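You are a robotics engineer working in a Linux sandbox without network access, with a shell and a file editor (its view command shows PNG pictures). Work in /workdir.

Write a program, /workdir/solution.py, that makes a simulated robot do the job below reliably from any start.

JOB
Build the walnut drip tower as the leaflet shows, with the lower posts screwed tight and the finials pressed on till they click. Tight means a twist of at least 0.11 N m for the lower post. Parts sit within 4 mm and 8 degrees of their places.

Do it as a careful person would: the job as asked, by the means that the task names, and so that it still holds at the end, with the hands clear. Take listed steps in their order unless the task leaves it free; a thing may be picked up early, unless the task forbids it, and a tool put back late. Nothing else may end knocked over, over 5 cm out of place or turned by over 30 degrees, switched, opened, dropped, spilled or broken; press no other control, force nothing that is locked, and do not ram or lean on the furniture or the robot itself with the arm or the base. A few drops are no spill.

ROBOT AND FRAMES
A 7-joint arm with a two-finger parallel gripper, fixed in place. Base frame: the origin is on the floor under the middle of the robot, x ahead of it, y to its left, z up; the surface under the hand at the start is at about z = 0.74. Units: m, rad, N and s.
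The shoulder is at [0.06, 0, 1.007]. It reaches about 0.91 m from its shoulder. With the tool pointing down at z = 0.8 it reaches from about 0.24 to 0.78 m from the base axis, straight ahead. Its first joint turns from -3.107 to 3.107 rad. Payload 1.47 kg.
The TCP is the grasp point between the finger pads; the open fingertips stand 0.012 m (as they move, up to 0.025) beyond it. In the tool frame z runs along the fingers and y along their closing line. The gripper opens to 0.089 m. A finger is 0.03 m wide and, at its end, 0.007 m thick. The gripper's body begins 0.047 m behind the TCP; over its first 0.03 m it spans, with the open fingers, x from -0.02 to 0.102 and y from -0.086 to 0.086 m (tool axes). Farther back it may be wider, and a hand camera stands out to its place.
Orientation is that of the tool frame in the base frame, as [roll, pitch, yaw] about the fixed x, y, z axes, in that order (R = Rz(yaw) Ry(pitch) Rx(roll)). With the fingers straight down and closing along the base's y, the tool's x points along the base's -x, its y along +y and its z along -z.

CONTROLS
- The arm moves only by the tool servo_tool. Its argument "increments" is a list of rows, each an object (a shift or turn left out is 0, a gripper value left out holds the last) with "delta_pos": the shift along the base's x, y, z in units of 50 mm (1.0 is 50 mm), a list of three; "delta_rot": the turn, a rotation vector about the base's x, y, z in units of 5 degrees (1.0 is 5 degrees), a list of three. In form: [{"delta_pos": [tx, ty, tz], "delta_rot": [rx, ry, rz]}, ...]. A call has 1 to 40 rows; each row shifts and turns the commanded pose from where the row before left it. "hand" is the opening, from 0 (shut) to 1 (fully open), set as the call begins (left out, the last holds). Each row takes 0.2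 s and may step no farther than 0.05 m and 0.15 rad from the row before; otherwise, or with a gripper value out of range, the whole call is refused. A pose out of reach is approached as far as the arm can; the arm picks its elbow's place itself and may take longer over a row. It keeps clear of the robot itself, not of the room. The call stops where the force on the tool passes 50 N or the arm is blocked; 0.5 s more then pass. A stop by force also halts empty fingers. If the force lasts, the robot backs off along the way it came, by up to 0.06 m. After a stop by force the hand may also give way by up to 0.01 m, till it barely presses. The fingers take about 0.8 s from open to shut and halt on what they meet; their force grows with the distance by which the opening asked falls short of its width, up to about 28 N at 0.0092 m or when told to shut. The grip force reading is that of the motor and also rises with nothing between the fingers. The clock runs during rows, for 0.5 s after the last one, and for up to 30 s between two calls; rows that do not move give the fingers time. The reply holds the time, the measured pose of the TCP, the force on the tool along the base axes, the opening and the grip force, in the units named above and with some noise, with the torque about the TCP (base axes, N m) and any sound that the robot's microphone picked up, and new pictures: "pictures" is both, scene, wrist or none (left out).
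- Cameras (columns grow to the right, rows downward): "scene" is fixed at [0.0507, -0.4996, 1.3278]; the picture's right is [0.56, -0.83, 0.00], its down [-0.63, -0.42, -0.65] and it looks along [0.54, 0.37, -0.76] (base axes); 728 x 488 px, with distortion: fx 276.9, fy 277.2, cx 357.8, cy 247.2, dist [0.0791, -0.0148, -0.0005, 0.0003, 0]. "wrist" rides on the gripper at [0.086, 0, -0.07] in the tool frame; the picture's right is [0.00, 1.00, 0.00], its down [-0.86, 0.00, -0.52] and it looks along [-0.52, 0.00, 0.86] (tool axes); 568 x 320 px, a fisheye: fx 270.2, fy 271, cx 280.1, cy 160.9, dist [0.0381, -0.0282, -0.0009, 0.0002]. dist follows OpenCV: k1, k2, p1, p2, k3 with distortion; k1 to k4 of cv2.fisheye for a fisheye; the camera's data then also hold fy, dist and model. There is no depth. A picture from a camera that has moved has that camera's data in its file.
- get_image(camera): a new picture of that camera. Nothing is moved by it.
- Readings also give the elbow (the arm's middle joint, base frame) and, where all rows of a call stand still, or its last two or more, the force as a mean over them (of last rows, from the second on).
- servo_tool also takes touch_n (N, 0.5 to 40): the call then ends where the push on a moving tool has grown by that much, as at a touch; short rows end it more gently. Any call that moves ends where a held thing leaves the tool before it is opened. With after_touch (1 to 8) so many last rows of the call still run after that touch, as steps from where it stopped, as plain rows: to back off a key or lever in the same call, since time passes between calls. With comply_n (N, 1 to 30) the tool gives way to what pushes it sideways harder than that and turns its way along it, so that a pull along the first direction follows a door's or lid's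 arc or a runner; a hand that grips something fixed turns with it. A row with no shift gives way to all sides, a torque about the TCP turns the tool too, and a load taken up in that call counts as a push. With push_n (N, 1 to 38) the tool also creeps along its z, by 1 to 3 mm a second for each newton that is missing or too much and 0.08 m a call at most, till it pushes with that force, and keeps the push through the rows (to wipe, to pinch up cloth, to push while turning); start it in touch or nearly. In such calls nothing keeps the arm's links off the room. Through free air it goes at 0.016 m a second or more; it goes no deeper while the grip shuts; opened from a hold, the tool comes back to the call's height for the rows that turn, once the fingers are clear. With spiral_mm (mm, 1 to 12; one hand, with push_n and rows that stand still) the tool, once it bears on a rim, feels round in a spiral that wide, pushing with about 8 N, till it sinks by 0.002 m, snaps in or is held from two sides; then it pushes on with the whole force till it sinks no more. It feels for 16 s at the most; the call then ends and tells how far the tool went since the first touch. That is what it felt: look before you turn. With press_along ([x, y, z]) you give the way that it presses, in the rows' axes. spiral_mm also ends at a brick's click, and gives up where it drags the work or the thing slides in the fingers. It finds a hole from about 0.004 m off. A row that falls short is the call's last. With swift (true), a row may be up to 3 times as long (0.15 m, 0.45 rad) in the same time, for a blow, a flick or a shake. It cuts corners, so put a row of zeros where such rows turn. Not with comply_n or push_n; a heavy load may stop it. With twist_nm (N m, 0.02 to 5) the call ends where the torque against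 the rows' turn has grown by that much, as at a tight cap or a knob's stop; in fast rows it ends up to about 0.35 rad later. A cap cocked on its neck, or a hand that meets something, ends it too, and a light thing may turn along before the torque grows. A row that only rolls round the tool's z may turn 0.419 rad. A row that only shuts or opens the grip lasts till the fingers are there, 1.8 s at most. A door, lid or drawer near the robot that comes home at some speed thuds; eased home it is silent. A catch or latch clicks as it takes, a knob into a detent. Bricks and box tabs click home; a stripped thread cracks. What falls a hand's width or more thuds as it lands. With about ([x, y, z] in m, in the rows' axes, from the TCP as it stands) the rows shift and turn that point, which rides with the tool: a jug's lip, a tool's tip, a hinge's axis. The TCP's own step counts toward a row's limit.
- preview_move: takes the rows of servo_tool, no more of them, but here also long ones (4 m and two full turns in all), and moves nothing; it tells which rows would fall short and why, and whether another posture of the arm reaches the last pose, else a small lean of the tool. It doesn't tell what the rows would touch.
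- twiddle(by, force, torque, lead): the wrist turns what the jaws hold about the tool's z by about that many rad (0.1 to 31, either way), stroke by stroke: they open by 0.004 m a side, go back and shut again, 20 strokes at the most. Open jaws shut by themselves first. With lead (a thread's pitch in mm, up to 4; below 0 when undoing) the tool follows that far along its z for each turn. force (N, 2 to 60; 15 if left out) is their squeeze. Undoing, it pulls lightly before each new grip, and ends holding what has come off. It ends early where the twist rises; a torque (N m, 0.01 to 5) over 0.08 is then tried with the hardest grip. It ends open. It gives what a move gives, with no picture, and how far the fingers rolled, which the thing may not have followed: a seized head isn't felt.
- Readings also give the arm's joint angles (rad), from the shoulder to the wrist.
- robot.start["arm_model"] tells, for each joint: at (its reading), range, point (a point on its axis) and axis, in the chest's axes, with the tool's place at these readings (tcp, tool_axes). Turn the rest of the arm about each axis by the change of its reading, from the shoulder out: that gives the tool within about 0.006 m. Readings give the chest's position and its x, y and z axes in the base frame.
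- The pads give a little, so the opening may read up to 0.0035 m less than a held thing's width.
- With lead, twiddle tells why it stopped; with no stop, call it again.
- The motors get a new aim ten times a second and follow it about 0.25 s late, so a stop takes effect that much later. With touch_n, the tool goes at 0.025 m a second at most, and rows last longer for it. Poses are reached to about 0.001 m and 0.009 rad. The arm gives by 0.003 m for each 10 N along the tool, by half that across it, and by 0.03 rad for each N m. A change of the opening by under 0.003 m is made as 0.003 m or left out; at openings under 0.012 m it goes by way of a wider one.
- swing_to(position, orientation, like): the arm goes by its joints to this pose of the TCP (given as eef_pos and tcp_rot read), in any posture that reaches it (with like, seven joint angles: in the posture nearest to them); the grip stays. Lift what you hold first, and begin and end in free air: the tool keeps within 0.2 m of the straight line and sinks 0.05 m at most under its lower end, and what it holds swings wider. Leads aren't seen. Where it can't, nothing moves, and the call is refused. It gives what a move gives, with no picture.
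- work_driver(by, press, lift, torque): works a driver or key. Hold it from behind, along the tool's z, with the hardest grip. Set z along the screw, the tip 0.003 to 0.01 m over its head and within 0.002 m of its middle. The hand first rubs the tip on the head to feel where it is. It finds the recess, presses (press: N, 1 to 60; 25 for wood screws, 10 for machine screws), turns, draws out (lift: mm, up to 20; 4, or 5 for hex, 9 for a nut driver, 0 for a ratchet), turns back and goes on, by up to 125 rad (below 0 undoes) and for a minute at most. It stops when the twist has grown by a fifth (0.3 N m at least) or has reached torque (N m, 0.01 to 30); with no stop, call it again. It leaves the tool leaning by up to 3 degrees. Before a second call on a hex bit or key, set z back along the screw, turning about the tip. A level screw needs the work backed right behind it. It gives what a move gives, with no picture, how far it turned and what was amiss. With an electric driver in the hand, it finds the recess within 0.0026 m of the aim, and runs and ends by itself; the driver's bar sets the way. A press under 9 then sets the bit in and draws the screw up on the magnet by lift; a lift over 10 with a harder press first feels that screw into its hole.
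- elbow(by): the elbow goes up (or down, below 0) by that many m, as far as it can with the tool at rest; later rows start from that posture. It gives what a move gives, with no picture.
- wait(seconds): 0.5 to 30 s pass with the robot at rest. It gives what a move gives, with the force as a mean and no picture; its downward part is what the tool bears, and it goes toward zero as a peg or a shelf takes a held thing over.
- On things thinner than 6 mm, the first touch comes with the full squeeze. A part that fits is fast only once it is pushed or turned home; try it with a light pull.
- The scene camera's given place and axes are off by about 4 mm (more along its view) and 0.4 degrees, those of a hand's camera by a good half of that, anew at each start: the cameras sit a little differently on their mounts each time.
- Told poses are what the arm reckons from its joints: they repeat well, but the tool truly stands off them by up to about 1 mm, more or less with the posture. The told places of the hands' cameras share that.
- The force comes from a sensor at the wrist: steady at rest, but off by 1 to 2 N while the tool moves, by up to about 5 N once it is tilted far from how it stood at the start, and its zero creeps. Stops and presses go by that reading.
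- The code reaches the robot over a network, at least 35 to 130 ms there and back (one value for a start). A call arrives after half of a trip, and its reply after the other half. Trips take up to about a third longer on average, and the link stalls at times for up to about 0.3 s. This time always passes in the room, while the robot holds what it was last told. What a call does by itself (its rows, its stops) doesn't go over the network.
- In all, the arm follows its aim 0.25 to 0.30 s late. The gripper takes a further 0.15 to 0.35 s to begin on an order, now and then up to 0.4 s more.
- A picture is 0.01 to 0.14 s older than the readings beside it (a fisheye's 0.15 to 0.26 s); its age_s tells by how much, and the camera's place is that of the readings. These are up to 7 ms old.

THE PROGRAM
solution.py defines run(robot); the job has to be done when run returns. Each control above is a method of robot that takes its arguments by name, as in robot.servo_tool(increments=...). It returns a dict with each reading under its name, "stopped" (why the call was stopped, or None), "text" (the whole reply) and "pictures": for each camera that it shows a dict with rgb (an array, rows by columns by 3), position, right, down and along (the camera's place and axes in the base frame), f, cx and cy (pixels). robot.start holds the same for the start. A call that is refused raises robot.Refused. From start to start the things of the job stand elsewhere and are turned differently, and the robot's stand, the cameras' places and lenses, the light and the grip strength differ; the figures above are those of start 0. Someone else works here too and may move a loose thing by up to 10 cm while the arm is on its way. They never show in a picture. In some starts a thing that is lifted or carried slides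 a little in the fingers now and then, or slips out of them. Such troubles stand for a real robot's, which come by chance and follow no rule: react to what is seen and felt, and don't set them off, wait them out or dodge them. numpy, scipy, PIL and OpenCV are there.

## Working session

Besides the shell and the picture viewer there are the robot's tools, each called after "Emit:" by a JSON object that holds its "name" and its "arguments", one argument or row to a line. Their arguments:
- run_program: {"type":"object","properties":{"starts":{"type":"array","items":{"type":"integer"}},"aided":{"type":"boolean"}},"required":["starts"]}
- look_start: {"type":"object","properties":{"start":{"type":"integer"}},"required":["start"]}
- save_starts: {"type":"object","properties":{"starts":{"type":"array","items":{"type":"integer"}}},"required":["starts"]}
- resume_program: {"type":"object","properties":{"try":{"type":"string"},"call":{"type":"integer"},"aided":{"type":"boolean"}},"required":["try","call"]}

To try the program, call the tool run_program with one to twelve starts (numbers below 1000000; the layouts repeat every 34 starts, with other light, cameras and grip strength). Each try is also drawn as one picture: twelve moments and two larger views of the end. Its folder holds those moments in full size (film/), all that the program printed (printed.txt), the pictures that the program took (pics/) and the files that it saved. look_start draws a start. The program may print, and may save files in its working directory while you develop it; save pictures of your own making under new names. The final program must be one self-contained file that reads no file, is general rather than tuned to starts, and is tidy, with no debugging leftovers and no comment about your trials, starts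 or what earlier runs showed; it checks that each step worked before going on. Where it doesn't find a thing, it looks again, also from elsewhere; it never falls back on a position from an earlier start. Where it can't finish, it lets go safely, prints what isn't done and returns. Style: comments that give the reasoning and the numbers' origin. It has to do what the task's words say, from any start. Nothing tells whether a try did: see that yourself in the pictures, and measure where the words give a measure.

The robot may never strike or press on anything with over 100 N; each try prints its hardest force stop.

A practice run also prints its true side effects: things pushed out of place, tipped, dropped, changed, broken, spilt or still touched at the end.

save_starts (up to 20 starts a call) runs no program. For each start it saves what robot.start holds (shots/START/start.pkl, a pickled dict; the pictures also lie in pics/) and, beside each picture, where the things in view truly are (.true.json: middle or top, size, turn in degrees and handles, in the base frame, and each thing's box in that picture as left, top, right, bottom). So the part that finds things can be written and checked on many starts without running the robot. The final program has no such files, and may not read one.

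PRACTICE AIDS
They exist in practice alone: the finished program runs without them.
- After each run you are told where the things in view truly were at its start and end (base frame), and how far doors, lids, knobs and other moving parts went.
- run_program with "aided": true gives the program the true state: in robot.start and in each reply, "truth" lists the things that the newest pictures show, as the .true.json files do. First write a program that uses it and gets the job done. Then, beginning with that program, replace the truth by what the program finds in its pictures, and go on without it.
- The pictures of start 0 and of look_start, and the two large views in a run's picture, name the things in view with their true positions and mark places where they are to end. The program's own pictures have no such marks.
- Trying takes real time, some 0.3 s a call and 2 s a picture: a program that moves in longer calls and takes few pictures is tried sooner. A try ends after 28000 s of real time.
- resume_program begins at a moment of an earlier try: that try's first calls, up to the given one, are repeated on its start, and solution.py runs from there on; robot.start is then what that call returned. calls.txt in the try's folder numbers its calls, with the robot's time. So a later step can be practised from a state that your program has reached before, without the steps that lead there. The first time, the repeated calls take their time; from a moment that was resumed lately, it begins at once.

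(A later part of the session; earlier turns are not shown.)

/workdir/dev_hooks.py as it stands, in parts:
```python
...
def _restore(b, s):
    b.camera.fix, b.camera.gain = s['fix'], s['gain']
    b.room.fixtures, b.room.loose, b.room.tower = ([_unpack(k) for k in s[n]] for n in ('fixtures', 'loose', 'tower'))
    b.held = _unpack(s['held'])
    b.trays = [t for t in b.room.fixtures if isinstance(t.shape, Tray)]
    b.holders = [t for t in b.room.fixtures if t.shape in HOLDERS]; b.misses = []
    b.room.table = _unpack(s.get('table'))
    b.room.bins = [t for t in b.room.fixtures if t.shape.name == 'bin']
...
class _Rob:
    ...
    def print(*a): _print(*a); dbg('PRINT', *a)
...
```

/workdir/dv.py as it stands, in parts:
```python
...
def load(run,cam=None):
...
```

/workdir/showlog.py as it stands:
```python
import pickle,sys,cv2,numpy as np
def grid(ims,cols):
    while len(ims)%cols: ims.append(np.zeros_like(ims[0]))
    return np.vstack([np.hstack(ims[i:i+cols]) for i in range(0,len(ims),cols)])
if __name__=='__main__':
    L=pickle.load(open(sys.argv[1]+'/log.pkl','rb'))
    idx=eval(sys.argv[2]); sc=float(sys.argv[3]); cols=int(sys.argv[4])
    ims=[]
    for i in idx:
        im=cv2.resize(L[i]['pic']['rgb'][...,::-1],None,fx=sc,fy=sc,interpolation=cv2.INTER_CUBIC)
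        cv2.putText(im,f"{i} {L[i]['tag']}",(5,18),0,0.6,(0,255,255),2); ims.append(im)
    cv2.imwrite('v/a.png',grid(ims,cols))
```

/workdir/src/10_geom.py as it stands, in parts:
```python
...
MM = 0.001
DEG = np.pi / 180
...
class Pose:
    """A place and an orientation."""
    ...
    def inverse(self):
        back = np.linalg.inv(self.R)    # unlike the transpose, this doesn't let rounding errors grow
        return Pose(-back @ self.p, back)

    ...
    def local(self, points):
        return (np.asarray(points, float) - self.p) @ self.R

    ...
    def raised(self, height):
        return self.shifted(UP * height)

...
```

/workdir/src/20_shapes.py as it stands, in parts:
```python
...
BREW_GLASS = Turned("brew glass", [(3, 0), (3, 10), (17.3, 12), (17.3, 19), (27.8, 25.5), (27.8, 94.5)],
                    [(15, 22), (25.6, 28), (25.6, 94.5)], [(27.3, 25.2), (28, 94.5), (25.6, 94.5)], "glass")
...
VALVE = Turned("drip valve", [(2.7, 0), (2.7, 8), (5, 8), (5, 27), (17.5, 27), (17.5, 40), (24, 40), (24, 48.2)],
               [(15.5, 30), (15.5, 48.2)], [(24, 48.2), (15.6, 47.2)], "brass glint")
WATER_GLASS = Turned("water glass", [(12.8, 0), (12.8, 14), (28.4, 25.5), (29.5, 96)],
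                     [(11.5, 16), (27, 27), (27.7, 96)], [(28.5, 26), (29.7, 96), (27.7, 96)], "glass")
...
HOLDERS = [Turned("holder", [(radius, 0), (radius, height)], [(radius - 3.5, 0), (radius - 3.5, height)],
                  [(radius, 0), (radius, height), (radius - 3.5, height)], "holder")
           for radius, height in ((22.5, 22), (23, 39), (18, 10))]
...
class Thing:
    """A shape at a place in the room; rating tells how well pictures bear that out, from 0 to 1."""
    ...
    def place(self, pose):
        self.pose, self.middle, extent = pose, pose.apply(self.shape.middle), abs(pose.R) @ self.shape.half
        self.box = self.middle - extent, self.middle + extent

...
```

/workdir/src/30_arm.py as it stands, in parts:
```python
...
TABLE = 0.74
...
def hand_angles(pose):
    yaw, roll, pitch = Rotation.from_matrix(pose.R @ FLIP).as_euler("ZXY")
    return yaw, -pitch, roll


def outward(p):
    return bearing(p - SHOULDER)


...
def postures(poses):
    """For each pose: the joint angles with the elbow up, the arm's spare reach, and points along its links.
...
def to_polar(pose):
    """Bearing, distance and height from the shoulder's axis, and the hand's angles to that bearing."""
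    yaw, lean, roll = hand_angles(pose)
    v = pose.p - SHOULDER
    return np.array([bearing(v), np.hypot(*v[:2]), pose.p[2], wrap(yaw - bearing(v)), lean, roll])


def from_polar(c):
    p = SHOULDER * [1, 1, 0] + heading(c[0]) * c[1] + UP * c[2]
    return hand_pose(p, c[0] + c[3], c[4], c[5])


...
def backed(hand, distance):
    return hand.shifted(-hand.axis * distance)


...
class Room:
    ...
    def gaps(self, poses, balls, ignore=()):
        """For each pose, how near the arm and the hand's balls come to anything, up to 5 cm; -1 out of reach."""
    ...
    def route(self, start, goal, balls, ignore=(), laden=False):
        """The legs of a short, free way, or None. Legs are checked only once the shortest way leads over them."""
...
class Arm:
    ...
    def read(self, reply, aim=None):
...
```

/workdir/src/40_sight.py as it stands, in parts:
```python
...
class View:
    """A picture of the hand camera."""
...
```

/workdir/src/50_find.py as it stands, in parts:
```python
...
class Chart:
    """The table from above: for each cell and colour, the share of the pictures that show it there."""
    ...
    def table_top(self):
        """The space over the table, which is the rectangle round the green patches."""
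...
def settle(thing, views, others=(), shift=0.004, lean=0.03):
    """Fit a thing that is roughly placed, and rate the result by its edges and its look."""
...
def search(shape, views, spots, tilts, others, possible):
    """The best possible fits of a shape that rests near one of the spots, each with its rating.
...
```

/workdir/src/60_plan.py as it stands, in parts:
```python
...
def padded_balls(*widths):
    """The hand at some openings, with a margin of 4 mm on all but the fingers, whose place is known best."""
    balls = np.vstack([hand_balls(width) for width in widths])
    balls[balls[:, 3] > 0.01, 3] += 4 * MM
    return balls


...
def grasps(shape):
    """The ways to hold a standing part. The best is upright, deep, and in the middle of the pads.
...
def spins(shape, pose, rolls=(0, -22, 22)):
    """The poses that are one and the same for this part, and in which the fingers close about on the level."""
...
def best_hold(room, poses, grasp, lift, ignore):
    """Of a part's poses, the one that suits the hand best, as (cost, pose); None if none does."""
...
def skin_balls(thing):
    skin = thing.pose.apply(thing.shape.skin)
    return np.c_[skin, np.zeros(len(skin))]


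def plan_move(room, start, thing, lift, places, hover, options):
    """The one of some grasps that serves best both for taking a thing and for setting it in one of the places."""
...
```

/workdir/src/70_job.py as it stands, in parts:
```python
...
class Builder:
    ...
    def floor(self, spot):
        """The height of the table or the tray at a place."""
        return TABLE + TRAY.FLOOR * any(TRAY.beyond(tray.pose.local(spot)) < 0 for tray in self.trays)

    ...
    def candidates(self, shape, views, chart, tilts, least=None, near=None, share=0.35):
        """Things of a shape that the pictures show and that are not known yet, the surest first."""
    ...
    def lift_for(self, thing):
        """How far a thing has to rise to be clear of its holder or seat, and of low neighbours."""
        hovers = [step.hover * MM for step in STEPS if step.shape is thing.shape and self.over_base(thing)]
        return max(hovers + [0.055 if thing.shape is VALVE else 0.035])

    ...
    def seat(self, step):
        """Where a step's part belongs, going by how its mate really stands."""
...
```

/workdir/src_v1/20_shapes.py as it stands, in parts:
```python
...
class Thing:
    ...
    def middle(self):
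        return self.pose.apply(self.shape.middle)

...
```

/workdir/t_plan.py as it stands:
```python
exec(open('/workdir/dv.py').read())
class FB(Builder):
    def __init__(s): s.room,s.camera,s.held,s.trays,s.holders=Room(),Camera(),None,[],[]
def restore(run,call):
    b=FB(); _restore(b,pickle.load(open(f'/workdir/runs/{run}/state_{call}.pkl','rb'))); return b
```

View /workdir/v/a.png

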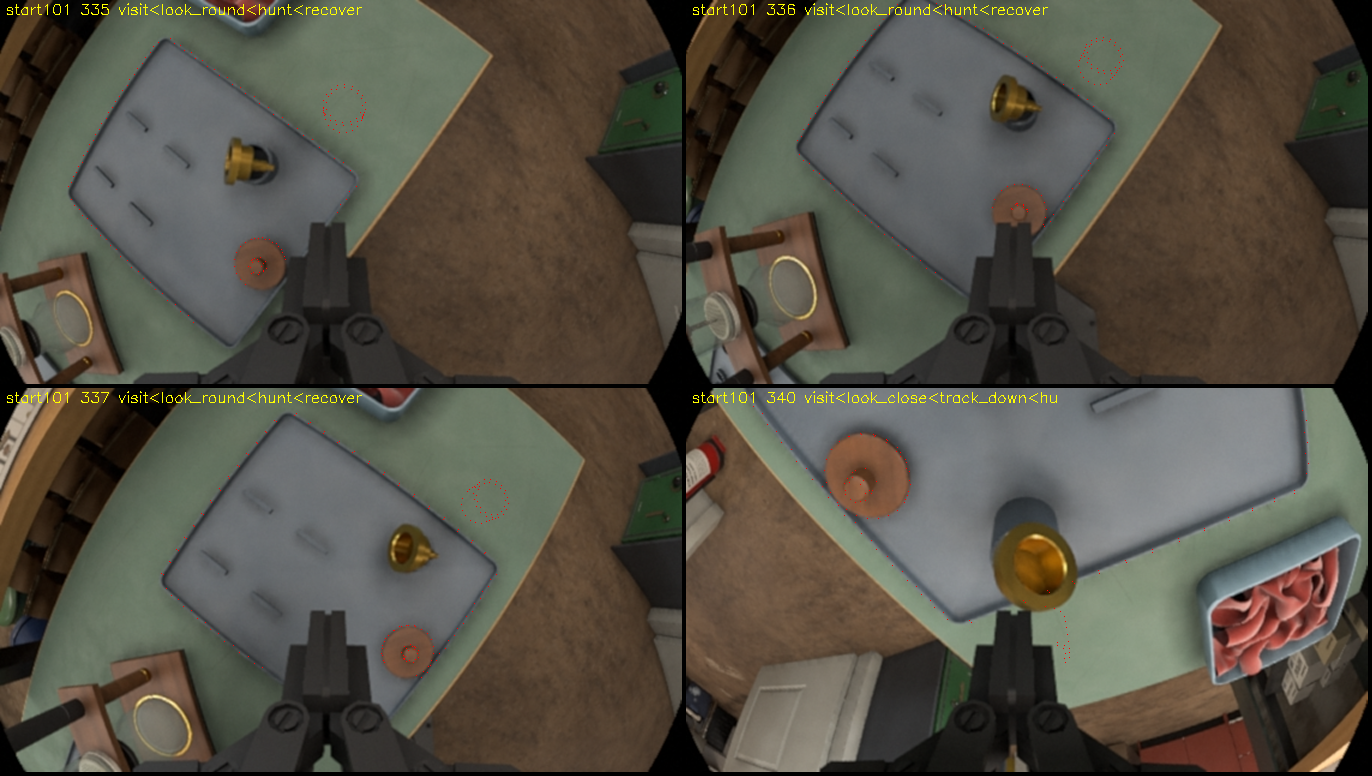

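```bash
cd /workdir; export OMP_NUM_THREADS=1; cat t_stock.py | head -40; cat dv.py ov.py | head -60; ls stock | head -50; cat > /tmp/t1.py <<'E'
exec(open('/workdir/t_plan.py').read())
b=restore('025_start101',320)
print([ (t.shape.name,(t.middle*1000).round()) for t in b.room.fixtures+b.room.loose+b.room.tower[:1]], b.room.tower[0].pose.yaw/DEG)
L=pickle.load(open('/workdir/runs/025_start101/log.pkl','rb'))
print({u['name'] for l in L for u in l['truth'] or []})
E
python3 /tmp/t1.py
```

```text
"""replay take_stock on logged pictures; saves stock/START.pkl"""
exec(open('/workdir/dv.py').read())
import os; os.makedirs('/workdir/stock',exist_ok=True)
class FB(Builder):
    def __init__(s,cam): s.room,s.camera,s.held,s.trays,s.holders=Room(),cam,None,[],[]
class Dummy:
    def __getattr__(s,k): return lambda *a,**k: None
for run in sys.argv[1:]:
    cam,V=load2(run); T=[]; start=int(run.split('start')[1])
    for v in V[:16]:
        for t in v.truth or []:
            if not any(u['name']==t['name'] and np.linalg.norm(np.subtract(u['centre'],t['centre']))<.01 for u in T): T.append(t)
    S=[v for v in V if 'survey<take_stock' in v.tag]; C=[v for v in V if 'calibrate' in v.tag]; t0=time.time()
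    b=FB(cam); b.arm=Dummy(); b.arm.pose=S[0].hand; b.robot=Dummy(); b.robot.start={'pictures':{'scene':json.load(open(f'/workdir/runs/{run}/pics/000_scene.json'))}}
    b.survey=lambda *a,**k: S; cam.fix=np.zeros(6); cam.gain=np.ones(3,'f')
    b.visit=lambda *a: [C.pop(0)] if C else []; b.misses=[]; b.look_close=lambda t: []
    b.take_stock()
    pickle.dump(_state(b),open(f'/workdir/stock/{start}.pkl','wb'))
    def lab(th):
        d=[np.linalg.norm(th.middle-t['centre']) for t in T if NAMES.get(t['name'],FINIAL if 'finial' in t['name'] else 0) is th.shape]
        return '' if not d or min(d)<.006 or (th.shape in (LOWER_POST,FINIAL) and len(d)<2) else f'!{min(d)*1000:.0f}'
    print(run,round(time.time()-t0),'s',(b.room.table.shape.half[:2]*2000).round(),[round(float(t.rating),2) for t in b.room.fixtures if t.shape in HOLDERS],len(b.trays),len(b.room.loose))
    print('   ',' '.join(f"{t.shape.name[:7]} {t.rating:.2f}{lab(t)}"+(f" T{t.pose.tilt/DEG:.0f}" if t.pose.tilt>.06 else '') for t in b.room.loose))
import pickle,glob,time,sys,json
for f in sorted(glob.glob('/workdir/src/[1-7]*.py')): exec(compile(open(f).read(),f,'exec'))
np.set_printoptions(precision=4,suppress=True,linewidth=200)
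from showlog import grid
NAMES={'walnut tower base':BASE,'upper post':UPPER_POST,'lower post':LOWER_POST,'tower shelf':SHELF,'white seat ring':RING,'drip carafe':CARAFE,'carafe cover':COVER,'brew glass':BREW_GLASS,'stone filter':FILTER,'shower dish':DISH,'drip valve':VALVE,'water glass':WATER_GLASS,'tower lid':LID}
def load(run,cam=None):
    L=pickle.load(open(f'/workdir/runs/{run}/log.pkl','rb')); cam=cam or Camera()
    V=[View(cam,l['pic'],Pose(l['p'],l['R']),l['w']) for l in L]
    for v,l in zip(V,L): v.tag=l['tag']
    T=[]
    for l in L:
        for t in l.get('truth') or []:
            if not any(u['name']==t['name'] and np.linalg.norm(np.subtract(u['centre'],t['centre']))<.01 for u in T): T.append(t)
    return cam,V,T
def tthing(t):
    sh=NAMES.get(t['name'],FINIAL if 'finial' in t['name'] else None)
    if sh is None: return None
    return Thing(sh,Pose(np.array(t['centre'])-UP*t['size'][2]/2,turn(UP*t['yaw']*DEG)))
def big(v,s=2): return cv2.resize(v.picture['rgb'][...,::-1],None,fx=s,fy=s,interpolation=cv2.INTER_CUBIC)
def dots(im,uv,s=2,c=(0,0,255),r=1):
    for u in uv:
        if abs(u).max()<3000: cv2.circle(im,tuple(np.round((u+.5)*s-.5).astype(int).tolist()),r,c,-1)
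RUNS=['008_start%d'%s for s in (0,3,6,11,13,14,18,19)]
exec(open('/workdir/dev_hooks.py').read().split("LOG, TR =")[0])
np.set_printoptions(precision=2,suppress=True,linewidth=200)
def load2(run):
    L=pickle.load(open(f'/workdir/runs/{run}/log.pkl','rb')); cam=Camera(); cam.fix=L[-1]['state']['fix']; cam.gain=L[-1]['state']['gain']; V=[]
    for l in L:
        v=View(cam,dict(l['pic'],rgb=cv2.imdecode(l['jpg'],1)),Pose(l['p'],l['R']),l['w']); v.tag=l['tag']; v.n=l['n']; v.truth=l['truth']; v.state=l['state']; V.append(v)
    return cam,V
def st(v,k): return _unpack(v.state[k]) if k=='held' else [_unpack(x) for x in v.state[k]]
exec(open('/workdir/dv.py').read())
def crop(v,p,r=60,s=5,things=(),others=()):
    uv=v.project(np.array([p]))[0]
    im=big(v,s)
    if things:
        im2=im.copy()
        pts,_=outline(list(things),v,others); dots(im2,v.project(pts),s,(0,0,255),1)
    x,y=int(uv[0]*s),int(uv[1]*s); R=r*s
    def c(im):
        im=np.pad(im,((R,R),(R,R),(0,0))); 
        return im[max(y,0):max(y,0)+2*R,max(x,0):max(x,0)+2*R]
    return c(im2) if things else c(im)
def hs(ims):
    H=max(i.shape[0] for i in ims)
    return np.hstack([np.pad(i,((0,H-i.shape[0]),(0,4),(0,0))) for i in ims])
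def vs(ims):
    H=max(i.shape[1] for i in ims)
    return np.vstack([np.pad(i,((0,4),(0,H-i.shape[1]),(0,0))) for i in ims])
def plane(v,o,u,w,ur,vr,res,tick=0.005,gain=1):
    U=np.arange(ur[0],ur[1],res);W=np.arange(vr[1],vr[0],-res)
    P=np.asarray(o)+U[None,:,None]*np.asarray(u)+W[:,None,None]*np.asarray(w)
    m=v.project(P).astype(np.float32)
    im=cv2.remap(v.picture['rgb'][...,::-1].copy(),m[...,0],m[...,1],cv2.INTER_CUBIC)
    im=np.clip(im*float(gain),0,255).astype(np.uint8)
    o2=im.copy()
    for t in np.arange(np.ceil(ur[0]/tick),ur[1]/tick):
        x=int(round((t*tick-ur[0])/res)); cv2.line(o2,(x,0),(x,im.shape[0]),(0,0,255) if t==0 else (255,255,0),1)
        if t%2==0:
            for q in (im,o2): cv2.putText(q,str(int(round(t*tick*1000))),(x+1,10),0,.35,(0,0,255))
0.pkl
1.pkl
10.pkl
11.pkl
12.pkl
13.pkl
14.pkl
15.pkl
16.pkl
17.pkl
18.pkl
19.pkl
2.pkl
20.pkl
21.pkl
24.pkl
26.pkl
28.pkl
3.pkl
30.pkl
32.pkl
34.pkl
4.pkl
41.pkl
5.pkl
53.pkl
58.pkl
6.pkl
7.pkl
8.pkl
9.pkl
[('scene camera', array([ 220.,  649., 1378.])), ('bench', array([998., -97., 965.])), ('tray', array([ 475., -399.,  748.])), ('tray', array([487., 182., 748.])), ('bin', array([650., 449., 790.])), ('bin', array([ 622., -675.,  790.])), ('ribs', array([ 511., -374.,  750.])), ('ribs', array([ 593., -374.,  750.])), ('collar', array([616., 236., 752.])), ('collar', array([616., 291., 752.])), ('collar', array([616., 136., 752.])), ('collar', array([616.,  82., 752.])), ('holder', array([ 375., -583.,  760.])), ('holder', array([475.,  67., 757.])), ('holder', array([349., 273., 751.])), ('lid', array([ 347., -383.,  762.])), ('drip valve', array([ 375., -583.,  767.])), ('water glass', array([349., 273., 796.])), ('base', array([ 531., -110.,  749.]))] 139.4543025904339
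{'tower shelf', 'upper post', 'water glass', 'brew glass', 'carafe cover', 'stone filter', 'drip valve', 'walnut tower base', 'lower post', 'tower lid', 'drip carafe', 'white seat ring', 'shower dish'}
```

```bash
cd /workdir; export OMP_NUM_THREADS=1; cat src/40_sight.py | sed -n 1,140p; ls -d runs/*/log.pkl | awk -F/ '{print $2}' | tr '\n' ' '
```

```text
# ---------------------------------------------------------------- pictures

class Camera:
    """What all hand pictures of a run share: the mount's error and the colour balance."""

    def __init__(self):
        self.fix = np.zeros(6)
        self.gain = np.ones(3, np.float32)


class View:
    """A picture of the hand camera."""
    ZOOM = 2            # the edge field has this many cells to a pixel

    def __init__(self, camera, picture, hand, width):
        self.camera, self.picture, self.hand, self.width = camera, picture, hand, width
        self.told = Pose(picture["position"], np.column_stack([picture[k] for k in ("right", "down", "along")]))
        self.rgb = picture["rgb"]
        # The square root evens out the grain and gives dark parts their due.
        self.tone = 16 * np.sqrt(self.rgb + np.float32(8))
        self.clear, self.purpose, self.fields = self.clear_pixels(), None, None
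        self.grain = np.median(abs(self.tensor())[self.clear > 0])

    def lens(self, fix=None):
        fix = self.camera.fix if fix is None else fix
        return self.told @ Pose(fix[:3], turn(fix[3:]))

    def project(self, points, lens=None):
        x, y, z = np.moveaxis((lens or self.lens()).local(points), -1, 0)
        picture, r = self.picture, np.hypot(x, y) + 1e-12
        t = np.minimum(np.arctan2(r, z), 1.4)
        scale = t * np.polyval([*picture["dist"][::-1], 1], t * t) / r
        return np.stack([picture["cx"] + picture["f"] * scale * x, picture["cy"] + picture["fy"] * scale * y], -1)

    def clear_pixels(self):
        """The pixels that show the room: inside the image circle and not on a finger."""
        rows, columns = self.rgb.shape[:2]
        clear = np.zeros((rows, columns), np.uint8)
        cv2.circle(clear, (int(self.picture["cx"]), int(self.picture["cy"])), int(1.04 * self.picture["f"]), 1, -1)
        for block in finger_blocks(self.width):
            outline = cv2.convexHull(self.project(self.hand.apply(block)).astype(np.int32))
            cv2.fillConvexPoly(clear, outline, 0)
        return cv2.erode(clear, np.ones((5, 5), np.uint8), borderValue=0)

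    def at(self, image, uv, how=cv2.INTER_LINEAR):
        uv = uv.astype(np.float32)
        if uv.ndim == 2:
            return cv2.remap(image, uv[None], None, how)[0]
        return cv2.remap(image, uv, None, how)

    def shows(self, uv):
        return self.at(self.clear, uv, cv2.INTER_NEAREST) > 0

    def colours(self, uv):
        return self.at(self.rgb, uv) * self.camera.gain

    def tensor(self):
        """The squared gradient as a complex number, so with twice its direction."""
        smooth = cv2.GaussianBlur(self.tone, None, 0.6)
        return ((cv2.Scharr(smooth, -1, 1, 0) + 1j * cv2.Scharr(smooth, -1, 0, 1)) ** 2).mean(-1) / 32 ** 2

    def field(self, tint, blur):
        """For finding a part of this colour: the edges, blurred by some pixels, and where the colour shows.

        An edge's strength saturates, so that weak ones count too; glass makes
        none but weak ones. The doubled direction makes light-to-dark and
        dark-to-light alike, and lets grain and cloth average out.
        """
        if (tint, blur) != self.purpose:
            edges = self.tensor()
            square = abs(edges)
            edges *= self.clear / (square + 3 * self.grain)
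            if tint == "glass":
                edges *= faintness(np.sqrt(ndimage.maximum_filter(square, 3)))
            edges = ndimage.gaussian_filter(np.dstack([edges.real, edges.imag]) * 127, (blur, blur, 0))
            edges = cv2.resize(edges, None, fx=self.ZOOM, fy=self.ZOOM)
            mask = self.clear * tinted(self.rgb * self.camera.gain, tint)
            self.purpose = tint, blur
            self.fields = np.rint(edges).astype(np.int8), np.kron(mask, np.ones((self.ZOOM,) * 2, np.uint8))
        return self.fields


def faintness(slope):
    """1 for an edge that glass could make, falling to 0 for stronger ones."""
    return 1 / (1 + (slope / 13) ** 4)


def finger_blocks(width):
    """The fingers and their links as convex sets of corners in the tool frame, for masking pictures."""
    tip, pad = tip_depth(width), width / 2
    sections = [(0.015, pad, pad + 0.007, tip), (0.015, pad, pad + 0.013, tip - 0.03),
                (0.016, pad, pad + 0.024, tip - 0.04), (0.018, 0, 0.055, -0.065), (0.03, 0, 0.06, -0.09)]
    return [np.array([(x, side * y, z) for half, inner, outer, z in pair for x in (-half, 0, half)
                      for y in np.linspace(inner, outer, 3)])
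            for side in (-1, 1) for pair in zip(sections, sections[1:])]


# Colours, with the table balanced to TABLE_GREEN, as bounds on
# brightness, log(red / green) and log(green / blue).
TABLE_GREEN = np.float32([100, 125, 100])
TINTS = {"table": [(45, -0.32, 0.14), (200, -0.16, 0.32)],
         "tray": [(30, -0.26, -0.12), (190, -0.08, 0.09)],
         "wood": [(20, 0.10, 0.18), (170, 0.42, 0.72)],
         "white": [(125, -0.14, 0.0), (500, 0.06, 0.28)],
         "dark": [(0, -0.30, -0.10), (92, 0.08, 0.30)],
         "sheen": [(60, -0.09, 0.06), (150, 0.02, 0.15)],
         "holder": [(0, -0.45, -0.35), (125, -0.05, 0.12)],
         "glass": [(60, -0.22, 0.06), (500, 0.0, 0.20)],
         "stone": [(60, -0.10, 0.08), (500, 0.08, 0.34)],
         "glint": [(215, -0.25, 0.10), (500, 0.30, 1.00)],
         "any": [(0, -9, -9), (999, 9, 9)],
         "copper": [(30, 0.08, 0.22), (500, 1.20, 1.20)],
         "brass": [(25, -0.10, 0.42), (500, 0.30, 3.00)]}


def tinted(colours, tint):
    """Which colours have the tint, or one of several that it names."""
    logs = np.log(colours + 1)
    marks = np.stack([colours.mean(-1), logs[..., 0] - logs[..., 1], logs[..., 1] - logs[..., 2]], -1)
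    return np.any([((marks >= TINTS[name][0]) & (marks <= TINTS[name][1])).all(-1) for name in tint.split()], 0)


def tint_of(thing):
    """Standing glass takes any colour from behind it; lying, it shows as a pale veil."""
    return "any" if thing.shape.colour == "glass" and thing.pose.tilt < 0.3 else thing.shape.colour


def hidden(points, eye, blockers):
    """Which points lie behind one of the opaque blockers, seen from the eye."""
    rays, behind = unit(eye - points), np.zeros(len(points), bool)
    for thing in blockers:
        if thing.shape.colour in ("glass", None):
            continue
        bound, offset = thing.shape.bound, thing.middle - points
        along = (offset * rays).sum(1)
        near = np.flatnonzero((along > -bound) & ((offset ** 2).sum(1) - along ** 2 < bound ** 2) & ~behind)
        if len(near):
            steps = np.maximum(along[near] - bound, 1.5 * MM)[:, None] + np.arange(0, 2 * bound, 2.5 * MM)
004_start0 005_start0 006_start2 007_start0 008_start0 008_start11 008_start13 008_start14 008_start18 008_start19 008_start3 008_start6 009_start3 009_start6 011_start0 011_start13 011_start19 011_start21 011_start3 011_start6 012_start6 013_start6 014_start6 015_start13 015_start6 016_start0 016_start1 016_start15 016_start16 016_start18 016_start24 016_start26 016_start28 016_start3 016_start32 017_start10 017_start11 017_start12 017_start13 017_start14 017_start2 017_start4 017_start5 017_start6 017_start7 017_start8 017_start9 018_start1 018_start11 018_start15 018_start16 018_start17 018_start19 018_start20 018_start21 018_start26 018_start30 021_start2 021_start22 021_start23 021_start25 021_start27 021_start29 021_start31 021_start33 022_start2 022_start22 022_start23 022_start25 022_start27 022_start29 022_start31 022_start33 023_start34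 023_start36 023_start39 023_start41 023_start53 023_start58 025_start101 025_start68 025_start73 025_start76 025_start79 025_start81 025_start86 025_start88 025_start90 025_start93 025_start95 025_start98 
```

```bash
cd /workdir; export OMP_NUM_THREADS=1; cat > t_holder.py <<'E'
exec(open('/workdir/t_plan.py').read())
import os
for run in sys.argv[1:]:
    L=pickle.load(open(f'/workdir/runs/{run}/log.pkl','rb'))
    k=max(i for i,l in enumerate(L) if 'take_stock' in l['tag'] or 'calibrate' in l['tag'])
    s=L[min(k+1,len(L)-1)]['state']
    b=FB(); _restore(b,s)
    S=[View(b.camera,dict(l['pic'],rgb=cv2.imdecode(l['jpg'],1)),Pose(l['p'],l['R']),l['w']) for l in L[:k+1] if 'survey<take_stock' in l['tag']]
    del L
    chart=Chart(S); out=[]; t0=time.time()
    if b.room.table is None: b.room.table=chart.table_top()
    for part,h in zip((BREW_GLASS,VALVE,WATER_GLASS),HOLDERS):
        p=[t for t in b.room.loose if t.shape is part]
        c=b.candidates(h,S,chart,(),0.15)[:2]
        u=p and settle(Thing(h,Pose([*p[0].middle[:2],b.floor(p[0].middle)])),S,b.room.loose).rating
        out.append(f"{part.name[:5]} {p and (p[0].middle[:2]*1000).round().astype(int)} {'tray' if p and b.floor(p[0].middle)>TABLE else 'TABLE'} T{p and round(p[0].pose.tilt/DEG)} u{u and round(u,2)} "+' '.join(f"{(t.middle[:2]*1000).round().astype(int)}{t.rating:.2f}" for t in c))
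    print(run[4:],round(time.time()-t0),'|',' | '.join(out),flush=True)
E
(python3 t_holder.py 025_start101 025_start68 025_start73 025_start76 025_start79 025_start81 023_start36 023_start41 016_start1 016_start3 017_start4 017_start6 017_start9 017_start10 017_start12 017_start14 > /tmp/h1.txt 2>&1 &  python3 t_holder.py 025_start86 025_start88 025_start90 025_start93 025_start95 025_start98 023_start53 023_start58 016_start15 016_start16 018_start17 018_start21 022_start23 016_start26 016_start28 022_start29 022_start31 016_start32 > /tmp/h2.txt 2>&1; wait); cat /tmp/h1.txt /tmp/h2.txt
```

```text
start101 5 | brew  [475  67] tray T0 u0.12 [531 122]0.58 [ 415 -473]0.44 | drip  [ 375 -583] TABLE T0 u0.0 [ 415 -473]0.49 [524 117]0.23 | water [349 273] tray T0 u0.16 [363 210]0.50 [536 124]0.32
start68 5 | brew  [421  39] tray T1 u0.16 [471  71]0.65 [ 367 -524]0.48 | drip  [ 338 -599] TABLE T61 u0.01 [ 367 -523]0.62 [471  71]0.45 | water [280 212] tray T1 u0.18 [303 159]0.51 [ 371 -522]0.36
start73 5 | brew  [321 132] tray T0 u0.12 [452 170]0.63 [ 366 -426]0.40 | drip  [ 339 -468] tray T1 u0.12 [ 366 -427]0.57 [449 165]0.35 | water [284 258] tray T0 u0.22 [452 170]0.30 [534 132]0.29
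start76 5 | brew  [470  29] tray T0 u0.17 [470  71]0.53 [ 366 -524]0.42 | drip  [ 395 -568] tray T1 u0.11 [ 366 -524]0.58 [466  74]0.32 | water [290 108] tray T1 u0.19 [303 162]0.46 [ 366 -519]0.36
start79 5 | brew  [340 370] TABLE T0 u0.0 [319 488]0.71 [654 -17]0.44 | drip  [ 728 -154] TABLE T180 u0.0 [653 -18]0.58 [319 490]0.41 | water [164 373] tray T1 u0.23 [139 433]0.36 [320 488]0.34
start81 5 | brew  [278 318] tray T0 u0.15 [379 478]0.59 [735  -7]0.42 | drip  [ 751 -144] TABLE T180 u0.0 [736  -7]0.52 [377 472]0.32 | water [119 476] tray T2 u0.13 [196 427]0.52 [383 482]0.31
start36 6 | brew  [409   9] TABLE T0 u0.0 [536 225]0.53 [ 417 -375]0.41 | drip  [ 451 -497] TABLE T1 u0.0 [ 417 -374]0.46 [531 221]0.28 | water [346 279] tray T0 u0.1 [367 315]0.35 [540 229]0.32
start41 5 | brew  [484  74] tray T0 u0.13 [522 122]0.45 [ 417 -474]0.40 | drip  [ 401 -548] TABLE T1 u0.02 [ 417 -475]0.46 [519 118]0.25 | water [355 212] tray T1 u0.2 [519 126]0.32 [ 330 -281]0.27
start1 5 | brew  [352 456] tray T0 u0.2 [320 491]0.58 [667  -4]0.46 | drip  [676 -54] tray T1 u0.18 [667  -5]0.61 [320 492]0.32 | water [137 435] tray T0 u0.28 [370 565]0.32 [316 492]0.32
start3 5 | brew  [379 135] TABLE T0 u0.0 [386 404]0.55 [737 -76]0.40 | drip  [ 778 -108] tray T2 u0.06 [738 -75]0.47 [383 400]0.28 | water [139 353] TABLE T1 u0.0 [197 387]0.52 [381 408]0.32
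Traceback (most recent call last):
  File "/workdir/t_holder.py", line 11, in <module>
    if b.room.table is None: b.room.table=chart.table_top()
                                          ~~~~~~~~~~~~~~~^^
  File "/workdir/src/50_find.py", line 40, in table_top
    raise Trouble("the table is nowhere to be seen")
Trouble: the table is nowhere to be seen
start86 5 | brew  [403 273] TABLE T46 u0.0 [389 417]0.58 [736 -76]0.39 | drip  [ 700 -127] tray T1 u0.15 [737 -77]0.49 [387 409]0.31 | water [127 357] TABLE T0 u0.0 [207 361]0.52 [445 486]0.27
start88 5 | brew  [564 -91] TABLE T51 u0.0 [522  20]0.64 [ 417 -575]0.44 | drip  [ 455 -634] tray T88 u0.04 [ 417 -575]0.55 [516  21]0.29 | water [339  72] tray T1 u0.17 [353 111]0.46 [ 420 -574]0.36
start90 6 | brew  [437 400] tray T0 u0.15 [390 418]0.47 [736 -78]0.37 | drip  [ 803 -115] TABLE T1 u0.02 [737 -78]0.42 [386 414]0.24 | water [165 375] tray T0 u0.14 [209 363]0.48 [392 423]0.30
start93 5 | brew  [442 137] tray T0 u0.14 [ 358 -438]0.42 [471 170]0.40 | drip  [ 367 -520] TABLE T0 u0.0 [ 358 -438]0.51 [464 168]0.24 | water [278 282] tray T1 u0.15 [303 259]0.44 [473 174]0.29
start95 6 | brew  [327 492] tray T0 u0.17 [667  -5]0.45 [425 527]0.26 | drip  [701 -74] TABLE T1 u0.03 [666  -6]0.56 [162 391]0.22 | water [146 433] tray T0 u0.24 [663  -3]0.27 [146 435]0.25
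start98 5 | brew  [316  -2] TABLE T1 u0.0 [520 120]0.51 [ 415 -475]0.42 | drip  [ 405 -533] tray T85 u0.04 [ 415 -474]0.45 [514 116]0.30 | water [353 211] tray T2 u0.2 [524 122]0.31 [ 419 -471]0.28
start53 6 | brew  [ 452 -195] TABLE T90 u0.0 [520 -31]0.53 [362  60]0.24 | drip  [ 414 -625] tray T1 u0.32 [519 -32]0.27 [ 337 -608]0.23 | water [355  60] tray T1 u0.3 [354  62]0.30 [524 -32]0.29
start58 6 | brew  [527  77] tray T0 u0.15 [521 122]0.54 [ 418 -473]0.45 | drip  [ 326 -480] tray T0 u0.15 [ 418 -474]0.60 [516 122]0.29 | water [354 211] tray T0 u0.26 [518 126]0.34 [ 422 -471]0.31
start15 5 | brew  [354 249] TABLE T0 u0.0 [339 447]0.56 [702 -40]0.40 | drip  [753 -29] tray T61 u0.02 [702 -41]0.57 [162 379]0.25 | water [ 89 427] tray T1 u0.17 [158 390]0.53 [341 451]0.37
start16 5 | brew  [338 -47] tray T1 u0.08 [531 -27]0.38 [ 415 -626]0.36 | drip  [ 397 -667] tray T1 u0.11 [ 414 -627]0.47 [357  66]0.20 | water [516  11] tray T3 u0.17 [362  62]0.47 [ 419 -627]0.27
start17 5 | brew  [485  53] tray T0 u0.17 [ 416 -523]0.45 [521  72]0.38 | drip  [ 368 -543] tray T77 u0.08 [ 416 -523]0.63 [479  54]0.24 | water [335 211] tray T1 u0.14 [352 159]0.52 [ 420 -523]0.32
start21 5 | brew  [396 384] TABLE T63 u0.0 [318 488]0.60 [664  -4]0.46 | drip  [741 -62] TABLE T1 u0.0 [663  -6]0.47 [317 488]0.29 | water [137 432] tray T0 u0.17 [315 487]0.34 [409 523]0.32
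start23 5 | brew  [ 364 -109] TABLE T1 u0.0 [522  21]0.53 [ 417 -575]0.41 | drip  [ 358 -583] tray T0 u0.21 [ 416 -576]0.47 [515  23]0.28 | water [356 111] tray T2 u0.24 [ 421 -575]0.28 [526  21]0.27
start26 6 | brew  [420 369] tray T0 u0.15 [381 408]0.55 [736 -78]0.41 | drip  [ 765 -109] tray T2 u0.06 [738 -78]0.48 [377 404]0.31 | water [154 373] tray T0 u0.18 [200 347]0.49 [382 412]0.35
start28 6 | brew  [331 423] tray T0 u0.1 [313 486]0.59 [665  -5]0.46 | drip  [ 730 -111] TABLE T1 u0.0 [665  -5]0.54 [312 486]0.30 | water [182 371] tray T0 u0.25 [131 430]0.41 [402 522]0.32
start29 5 | brew  [496  46] tray T0 u0.14 [530  75]0.42 [ 416 -526]0.39 | drip  [ 337 -557] tray T0 u0.16 [ 417 -526]0.44 [528  75]0.22 | water [363 166] tray T1 u0.19 [ 420 -525]0.30 [536  75]0.29
start31 6 | brew  [521  70] tray T0 u0.17 [ 418 -526]0.43 [ 334 -335]0.31 | drip  [ 464 -639] TABLE T0 u0.0 [ 418 -526]0.59 [ 337 -334]0.25 | water [355 160] tray T2 u0.31 [ 420 -522]0.34 [610  87]0.33
start32 5 | brew  [538 -20] tray T0 u0.15 [526  19]0.56 [ 416 -575]0.43 | drip  [ 382 -624] tray T0 u0.08 [ 416 -577]0.54 [520  21]0.28 | water [338 135] tray T1 u0.22 [354 101]0.39 [ 420 -576]0.34
```

```bash
cd /workdir; export OMP_NUM_THREADS=1; cat > /tmp/t1.py <<'E'
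exec(open('/workdir/t_plan.py').read())
b=restore('025_start101',320)
step=b.step; thing=[t for t in b.room.loose if t.shape is VALVE][0]
places=spins(VALVE,b.seat(step)); print(b.seat(step).p, b.room.tower[0].pose.yaw/DEG)
picks=spins(VALVE,thing.pose); start=from_polar([outward(thing.middle),.4,1.2,0,0,0])
n=0
for g in grasps(VALVE):
    pick=best_hold(b.room,picks,g,b.lift_for(thing),[thing]); place=best_hold(b.room,places,g,step.hover*MM,[thing])
    if pick and place:
        hand=pick[1]@g.hand
        laden=np.vstack([padded_balls(g.width), skin_balls(Thing(thing.shape, g.hand.inverse()))])
        r1=b.room.route(start,backed(hand,g.back),padded_balls(g.opening)); r2=b.room.route(hand.raised(.055),place[1].raised(step.hover*MM)@g.hand,laden,[thing])
        print(round(g.cost,2),np.array(hand_angles(g.hand))/DEG,round(pick[0],2),round(place[0],2),bool(r1),bool(r2), to_polar(hand), to_polar(place[1]@g.hand)); n+=1
        if n>8: break
print(len(grasps(VALVE)),n)
L=pickle.load(open('/workdir/runs/025_start101/log.pkl','rb')); l=[l for l in L if l['n']<=320][-1]; st=Pose(l['p'],l['R']); print(l['n'],to_polar(st))
t0=time.time(); print(plan_move(b.room,st,thing,.055,places,step.hover*MM,grasps(VALVE)),time.time()-t0)
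for run,call in (('025_start101',320),):
    for t in b.trays: print(t.pose.p,t.pose.yaw/DEG,[ (t.pose.local([*p,0.74])[:2]*1000).round() for p in ([.415,-.473],[.531,.122],[.363,.210])])
E
python3 /tmp/t1.py
```

```text
[ 0.53 -0.11  1.  ] 139.4543025904339
220 0
320 [-0.05  0.49  1.1  -0.14  0.01  0.01]
None 6.553457021713257
[ 0.48 -0.4   0.74] -89.94053363666839 [array([ 74., -61.]), array([-521.,   56.]), array([-609., -112.])]
[0.49 0.18 0.74] -89.93799337884671 [array([655., -72.]), array([60., 44.]), array([ -29., -124.])]
```

```bash
cd /workdir; export OMP_NUM_THREADS=1; cat > /tmp/t1.py <<'E'
exec(open('/workdir/t_plan.py').read())
b=restore('025_start101',320)
step=b.step; thing=[t for t in b.room.loose if t.shape is VALVE][0]
places=spins(VALVE,b.seat(step))
picks=spins(VALVE,thing.pose)
R=[(g,best_hold(b.room,picks,g,b.lift_for(thing),[thing]),best_hold(b.room,places,g,step.hover*MM,[thing])) for g in grasps(VALVE)]
print('pick',[(round(hand_angles(g.hand)[1]/DEG),round(g.width*1000)) for g,a,c in R if a][:60:3])
print('place',[(round(hand_angles(g.hand)[1]/DEG),round(g.width*1000)) for g,a,c in R if c])
g=grasps(VALVE)[0]
for pl in places[::4]:
    h=pl@g.hand; P=postures([h]); print(to_polar(h),P.angles[0],P.spare,b.room.gaps([h],g.balls,[thing]),b.room.gaps([h.raised(.052)],g.balls,[thing]))
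print([(t.shape.name,(t.middle*1000).round()) for t in b.room.tower[-6:]])
E
python3 /tmp/t1.py
```

```text
pick [(0, 48), (0, 48), (-8, 48), (0, 48), (8, 48), (0, 48), (8, 48), (-8, 48), (0, 48), (8, 48), (8, 48), (-8, 48), (-16, 48), (0, 48), (8, 48), (-8, 48), (16, 48), (-16, 48), (8, 48), (-8, 48)]
place []
[-0.23  0.48  1.06  2.66 -0.    0.  ] [-0.23  0.01  0.    1.77  0.    1.36 -2.66] [0.14] [-0.] [0.05]
[-0.23  0.48  1.06 -3.1  -0.    0.  ] [-0.23  0.01  0.    1.77  0.    1.36  3.1 ] [-1.] [-1.] [-1.]
[-0.23  0.48  1.06 -2.57 -0.    0.  ] [-0.23  0.01  0.    1.77  0.    1.36  2.57] [0.14] [-0.] [0.04]
[-0.23  0.48  1.06 -2.05 -0.    0.  ] [-0.23  0.01  0.    1.77  0.    1.36  2.05] [0.14] [-0.] [0.04]
[-0.23  0.48  1.06 -1.53 -0.    0.  ] [-0.23  0.01  0.    1.77  0.    1.36  1.53] [0.14] [-0.] [0.04]
[-0.23  0.48  1.06 -1.   -0.    0.  ] [-0.23  0.01  0.    1.77 -0.    1.36  1.  ] [0.14] [-0.] [0.05]
[-0.23  0.48  1.06 -0.48 -0.    0.  ] [-0.23  0.01  0.    1.77  0.    1.36  0.48] [0.14] [-0.] [0.05]
[-0.23  0.48  1.06  0.04 -0.    0.  ] [-0.23  0.01  0.    1.77 -0.    1.36 -0.04] [0.14] [-0.] [0.05]
[-0.23  0.48  1.06  0.57 -0.    0.  ] [-0.23  0.01  0.    1.77 -0.    1.36 -0.57] [0.14] [-0.] [0.04]
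[-0.23  0.48  1.06  1.09 -0.    0.  ] [-0.23  0.01  0.    1.77  0.    1.36 -1.09] [0.14] [-0.] [0.04]
[-0.23  0.48  1.06  1.61 -0.    0.  ] [-0.23  0.01  0.    1.77  0.    1.36 -1.61] [0.14] [-0.] [0.04]
[-0.23  0.48  1.06  2.14 -0.    0.  ] [-0.23  0.01  0.    1.77  0.    1.36 -2.14] [0.14] [-0.] [0.05]
[('upper post', array([ 586., -156.,  965.])), ('upper post', array([477., -63., 965.])), ('shelf', array([ 531., -109., 1024.])), ('finial', array([ 587., -156., 1039.])), ('finial', array([ 477.,  -63., 1039.])), ('seat ring', array([ 531., -109., 1029.]))]
```

```bash
cd /workdir; for f in runs/0*/trace.txt; do awk -v f=$f '/plan seat ring/{p=$0; c=1} /^.*plan /{if($0!~/seat ring/)c=0} c&&/ grip /{ if ($0 !~ /-> 1[3-6]\./ && $0 !~ /-> 2[0-9]\./) print f, $0; c=0}' $f; done | cut -c1-150 | head -20
python3 - <<'E'
import glob,re,collections,numpy as np
D=collections.defaultdict(list)
for f in glob.glob('/workdir/runs/02[1-5]*/trace.txt'):
    cur=None
    for l in open(f):
        m=re.search(r'plan (.*?) pick.*tilt (\d+)',l)
        if m: cur=(m[1],int(m[2])>8)
        m=re.search(r'grip 0.0 -> ([\d.]+) ([\d.]+)',l)
        if m and cur: D[cur].append(float(m[1])); cur=None
for k in sorted(D): print(k,len(D[k]),sorted(collections.Counter(D[k]).items()))
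E
```

```text
runs/025_start81/trace.txt [343 1223]     grip 39.4 -> 40.5 1.0 [-0.1  0.3 -0.1]
runs/025_start81/trace.txt [384 1408]     grip 39.4 -> 39.7 0.7 [-0.2  0.3 -0.3]
runs/025_start81/trace.txt [422 1582]     grip 39.4 -> 39.2 1.0 [-0.4  0.5 -0.3]
runs/025_start81/trace.txt [473 1779]     grip 39.4 -> 40.0 1.0 [-0.1  0.6 -0.8]
runs/025_start81/trace.txt [765 2341]     grip 50.0 -> 48.9 1.1 [ 0.1  0.4 -0.2]
('brew glass', False) 16 [(54.8, 1), (55.2, 3), (55.5, 3), (55.6, 2), (55.7, 3), (56.0, 1), (56.1, 3)]
('brew glass', True) 5 [(54.7, 1), (55.2, 1), (55.5, 2), (55.6, 1)]
('carafe', False) 23 [(48.6, 1), (48.7, 2), (48.8, 2), (49.3, 1), (49.5, 1), (49.6, 4), (49.7, 3), (49.9, 2), (50.0, 7)]
('carafe', True) 2 [(49.5, 1), (80.7, 1)]
('carafe cover', False) 23 [(53.2, 3), (53.3, 2), (53.5, 1), (53.6, 5), (53.7, 1), (53.9, 1), (54.0, 8), (54.1, 1), (56.0, 1)]
('carafe cover', True) 1 [(46.0, 1)]
('drip valve', False) 15 [(47.1, 3), (47.3, 1), (47.5, 1), (47.6, 1), (47.7, 5), (48.0, 3), (48.1, 1)]
('drip valve', True) 15 [(35.2, 1), (35.7, 1), (46.8, 1), (46.9, 1), (47.1, 5), (47.2, 1), (47.3, 1), (47.4, 1), (47.7, 2), (48.1, 1)]
('finial', False) 30 [(20.0, 2), (20.1, 1), (20.3, 1), (20.4, 1), (20.5, 1), (20.6, 3), (20.7, 6), (20.8, 6), (20.9, 9)]
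('lid', False) 15 [(17.0, 1), (17.6, 2), (17.7, 3), (17.8, 1), (17.9, 3), (18.0, 2), (18.1, 3)]
('lower post', False) 50 [(19.0, 1), (19.1, 3), (19.2, 18), (19.3, 1), (19.5, 6), (19.6, 9), (19.7, 2), (19.9, 1), (20.0, 7), (20.1, 2)]
('lower post', True) 6 [(19.2, 1), (19.5, 1), (19.6, 1), (19.7, 2), (20.1, 1)]
('seat ring', False) 44 [(15.1, 13), (15.2, 7), (15.3, 3), (15.4, 2), (15.5, 7), (15.6, 6), (15.7, 6)]
('shelf', False) 34 [(57.9, 2), (58.0, 19), (58.1, 12), (58.3, 1)]
('shower dish', False) 15 [(58.0, 2), (58.1, 1), (58.3, 1), (58.7, 1), (58.8, 6), (58.9, 4)]
('stone filter', False) 18 [(11.5, 9), (11.6, 1), (11.9, 2), (12.0, 4), (12.1, 1), (12.2, 1)]
('upper post', False) 29 [(19.1, 1), (19.2, 9), (19.3, 1), (19.5, 3), (19.6, 7), (19.7, 2), (19.9, 2), (20.0, 3), (20.1, 1)]
('water glass', False) 13 [(58.8, 1), (58.9, 2), (59.2, 2), (59.3, 1), (59.5, 4), (59.6, 1), (59.9, 1), (60.1, 1)]
```

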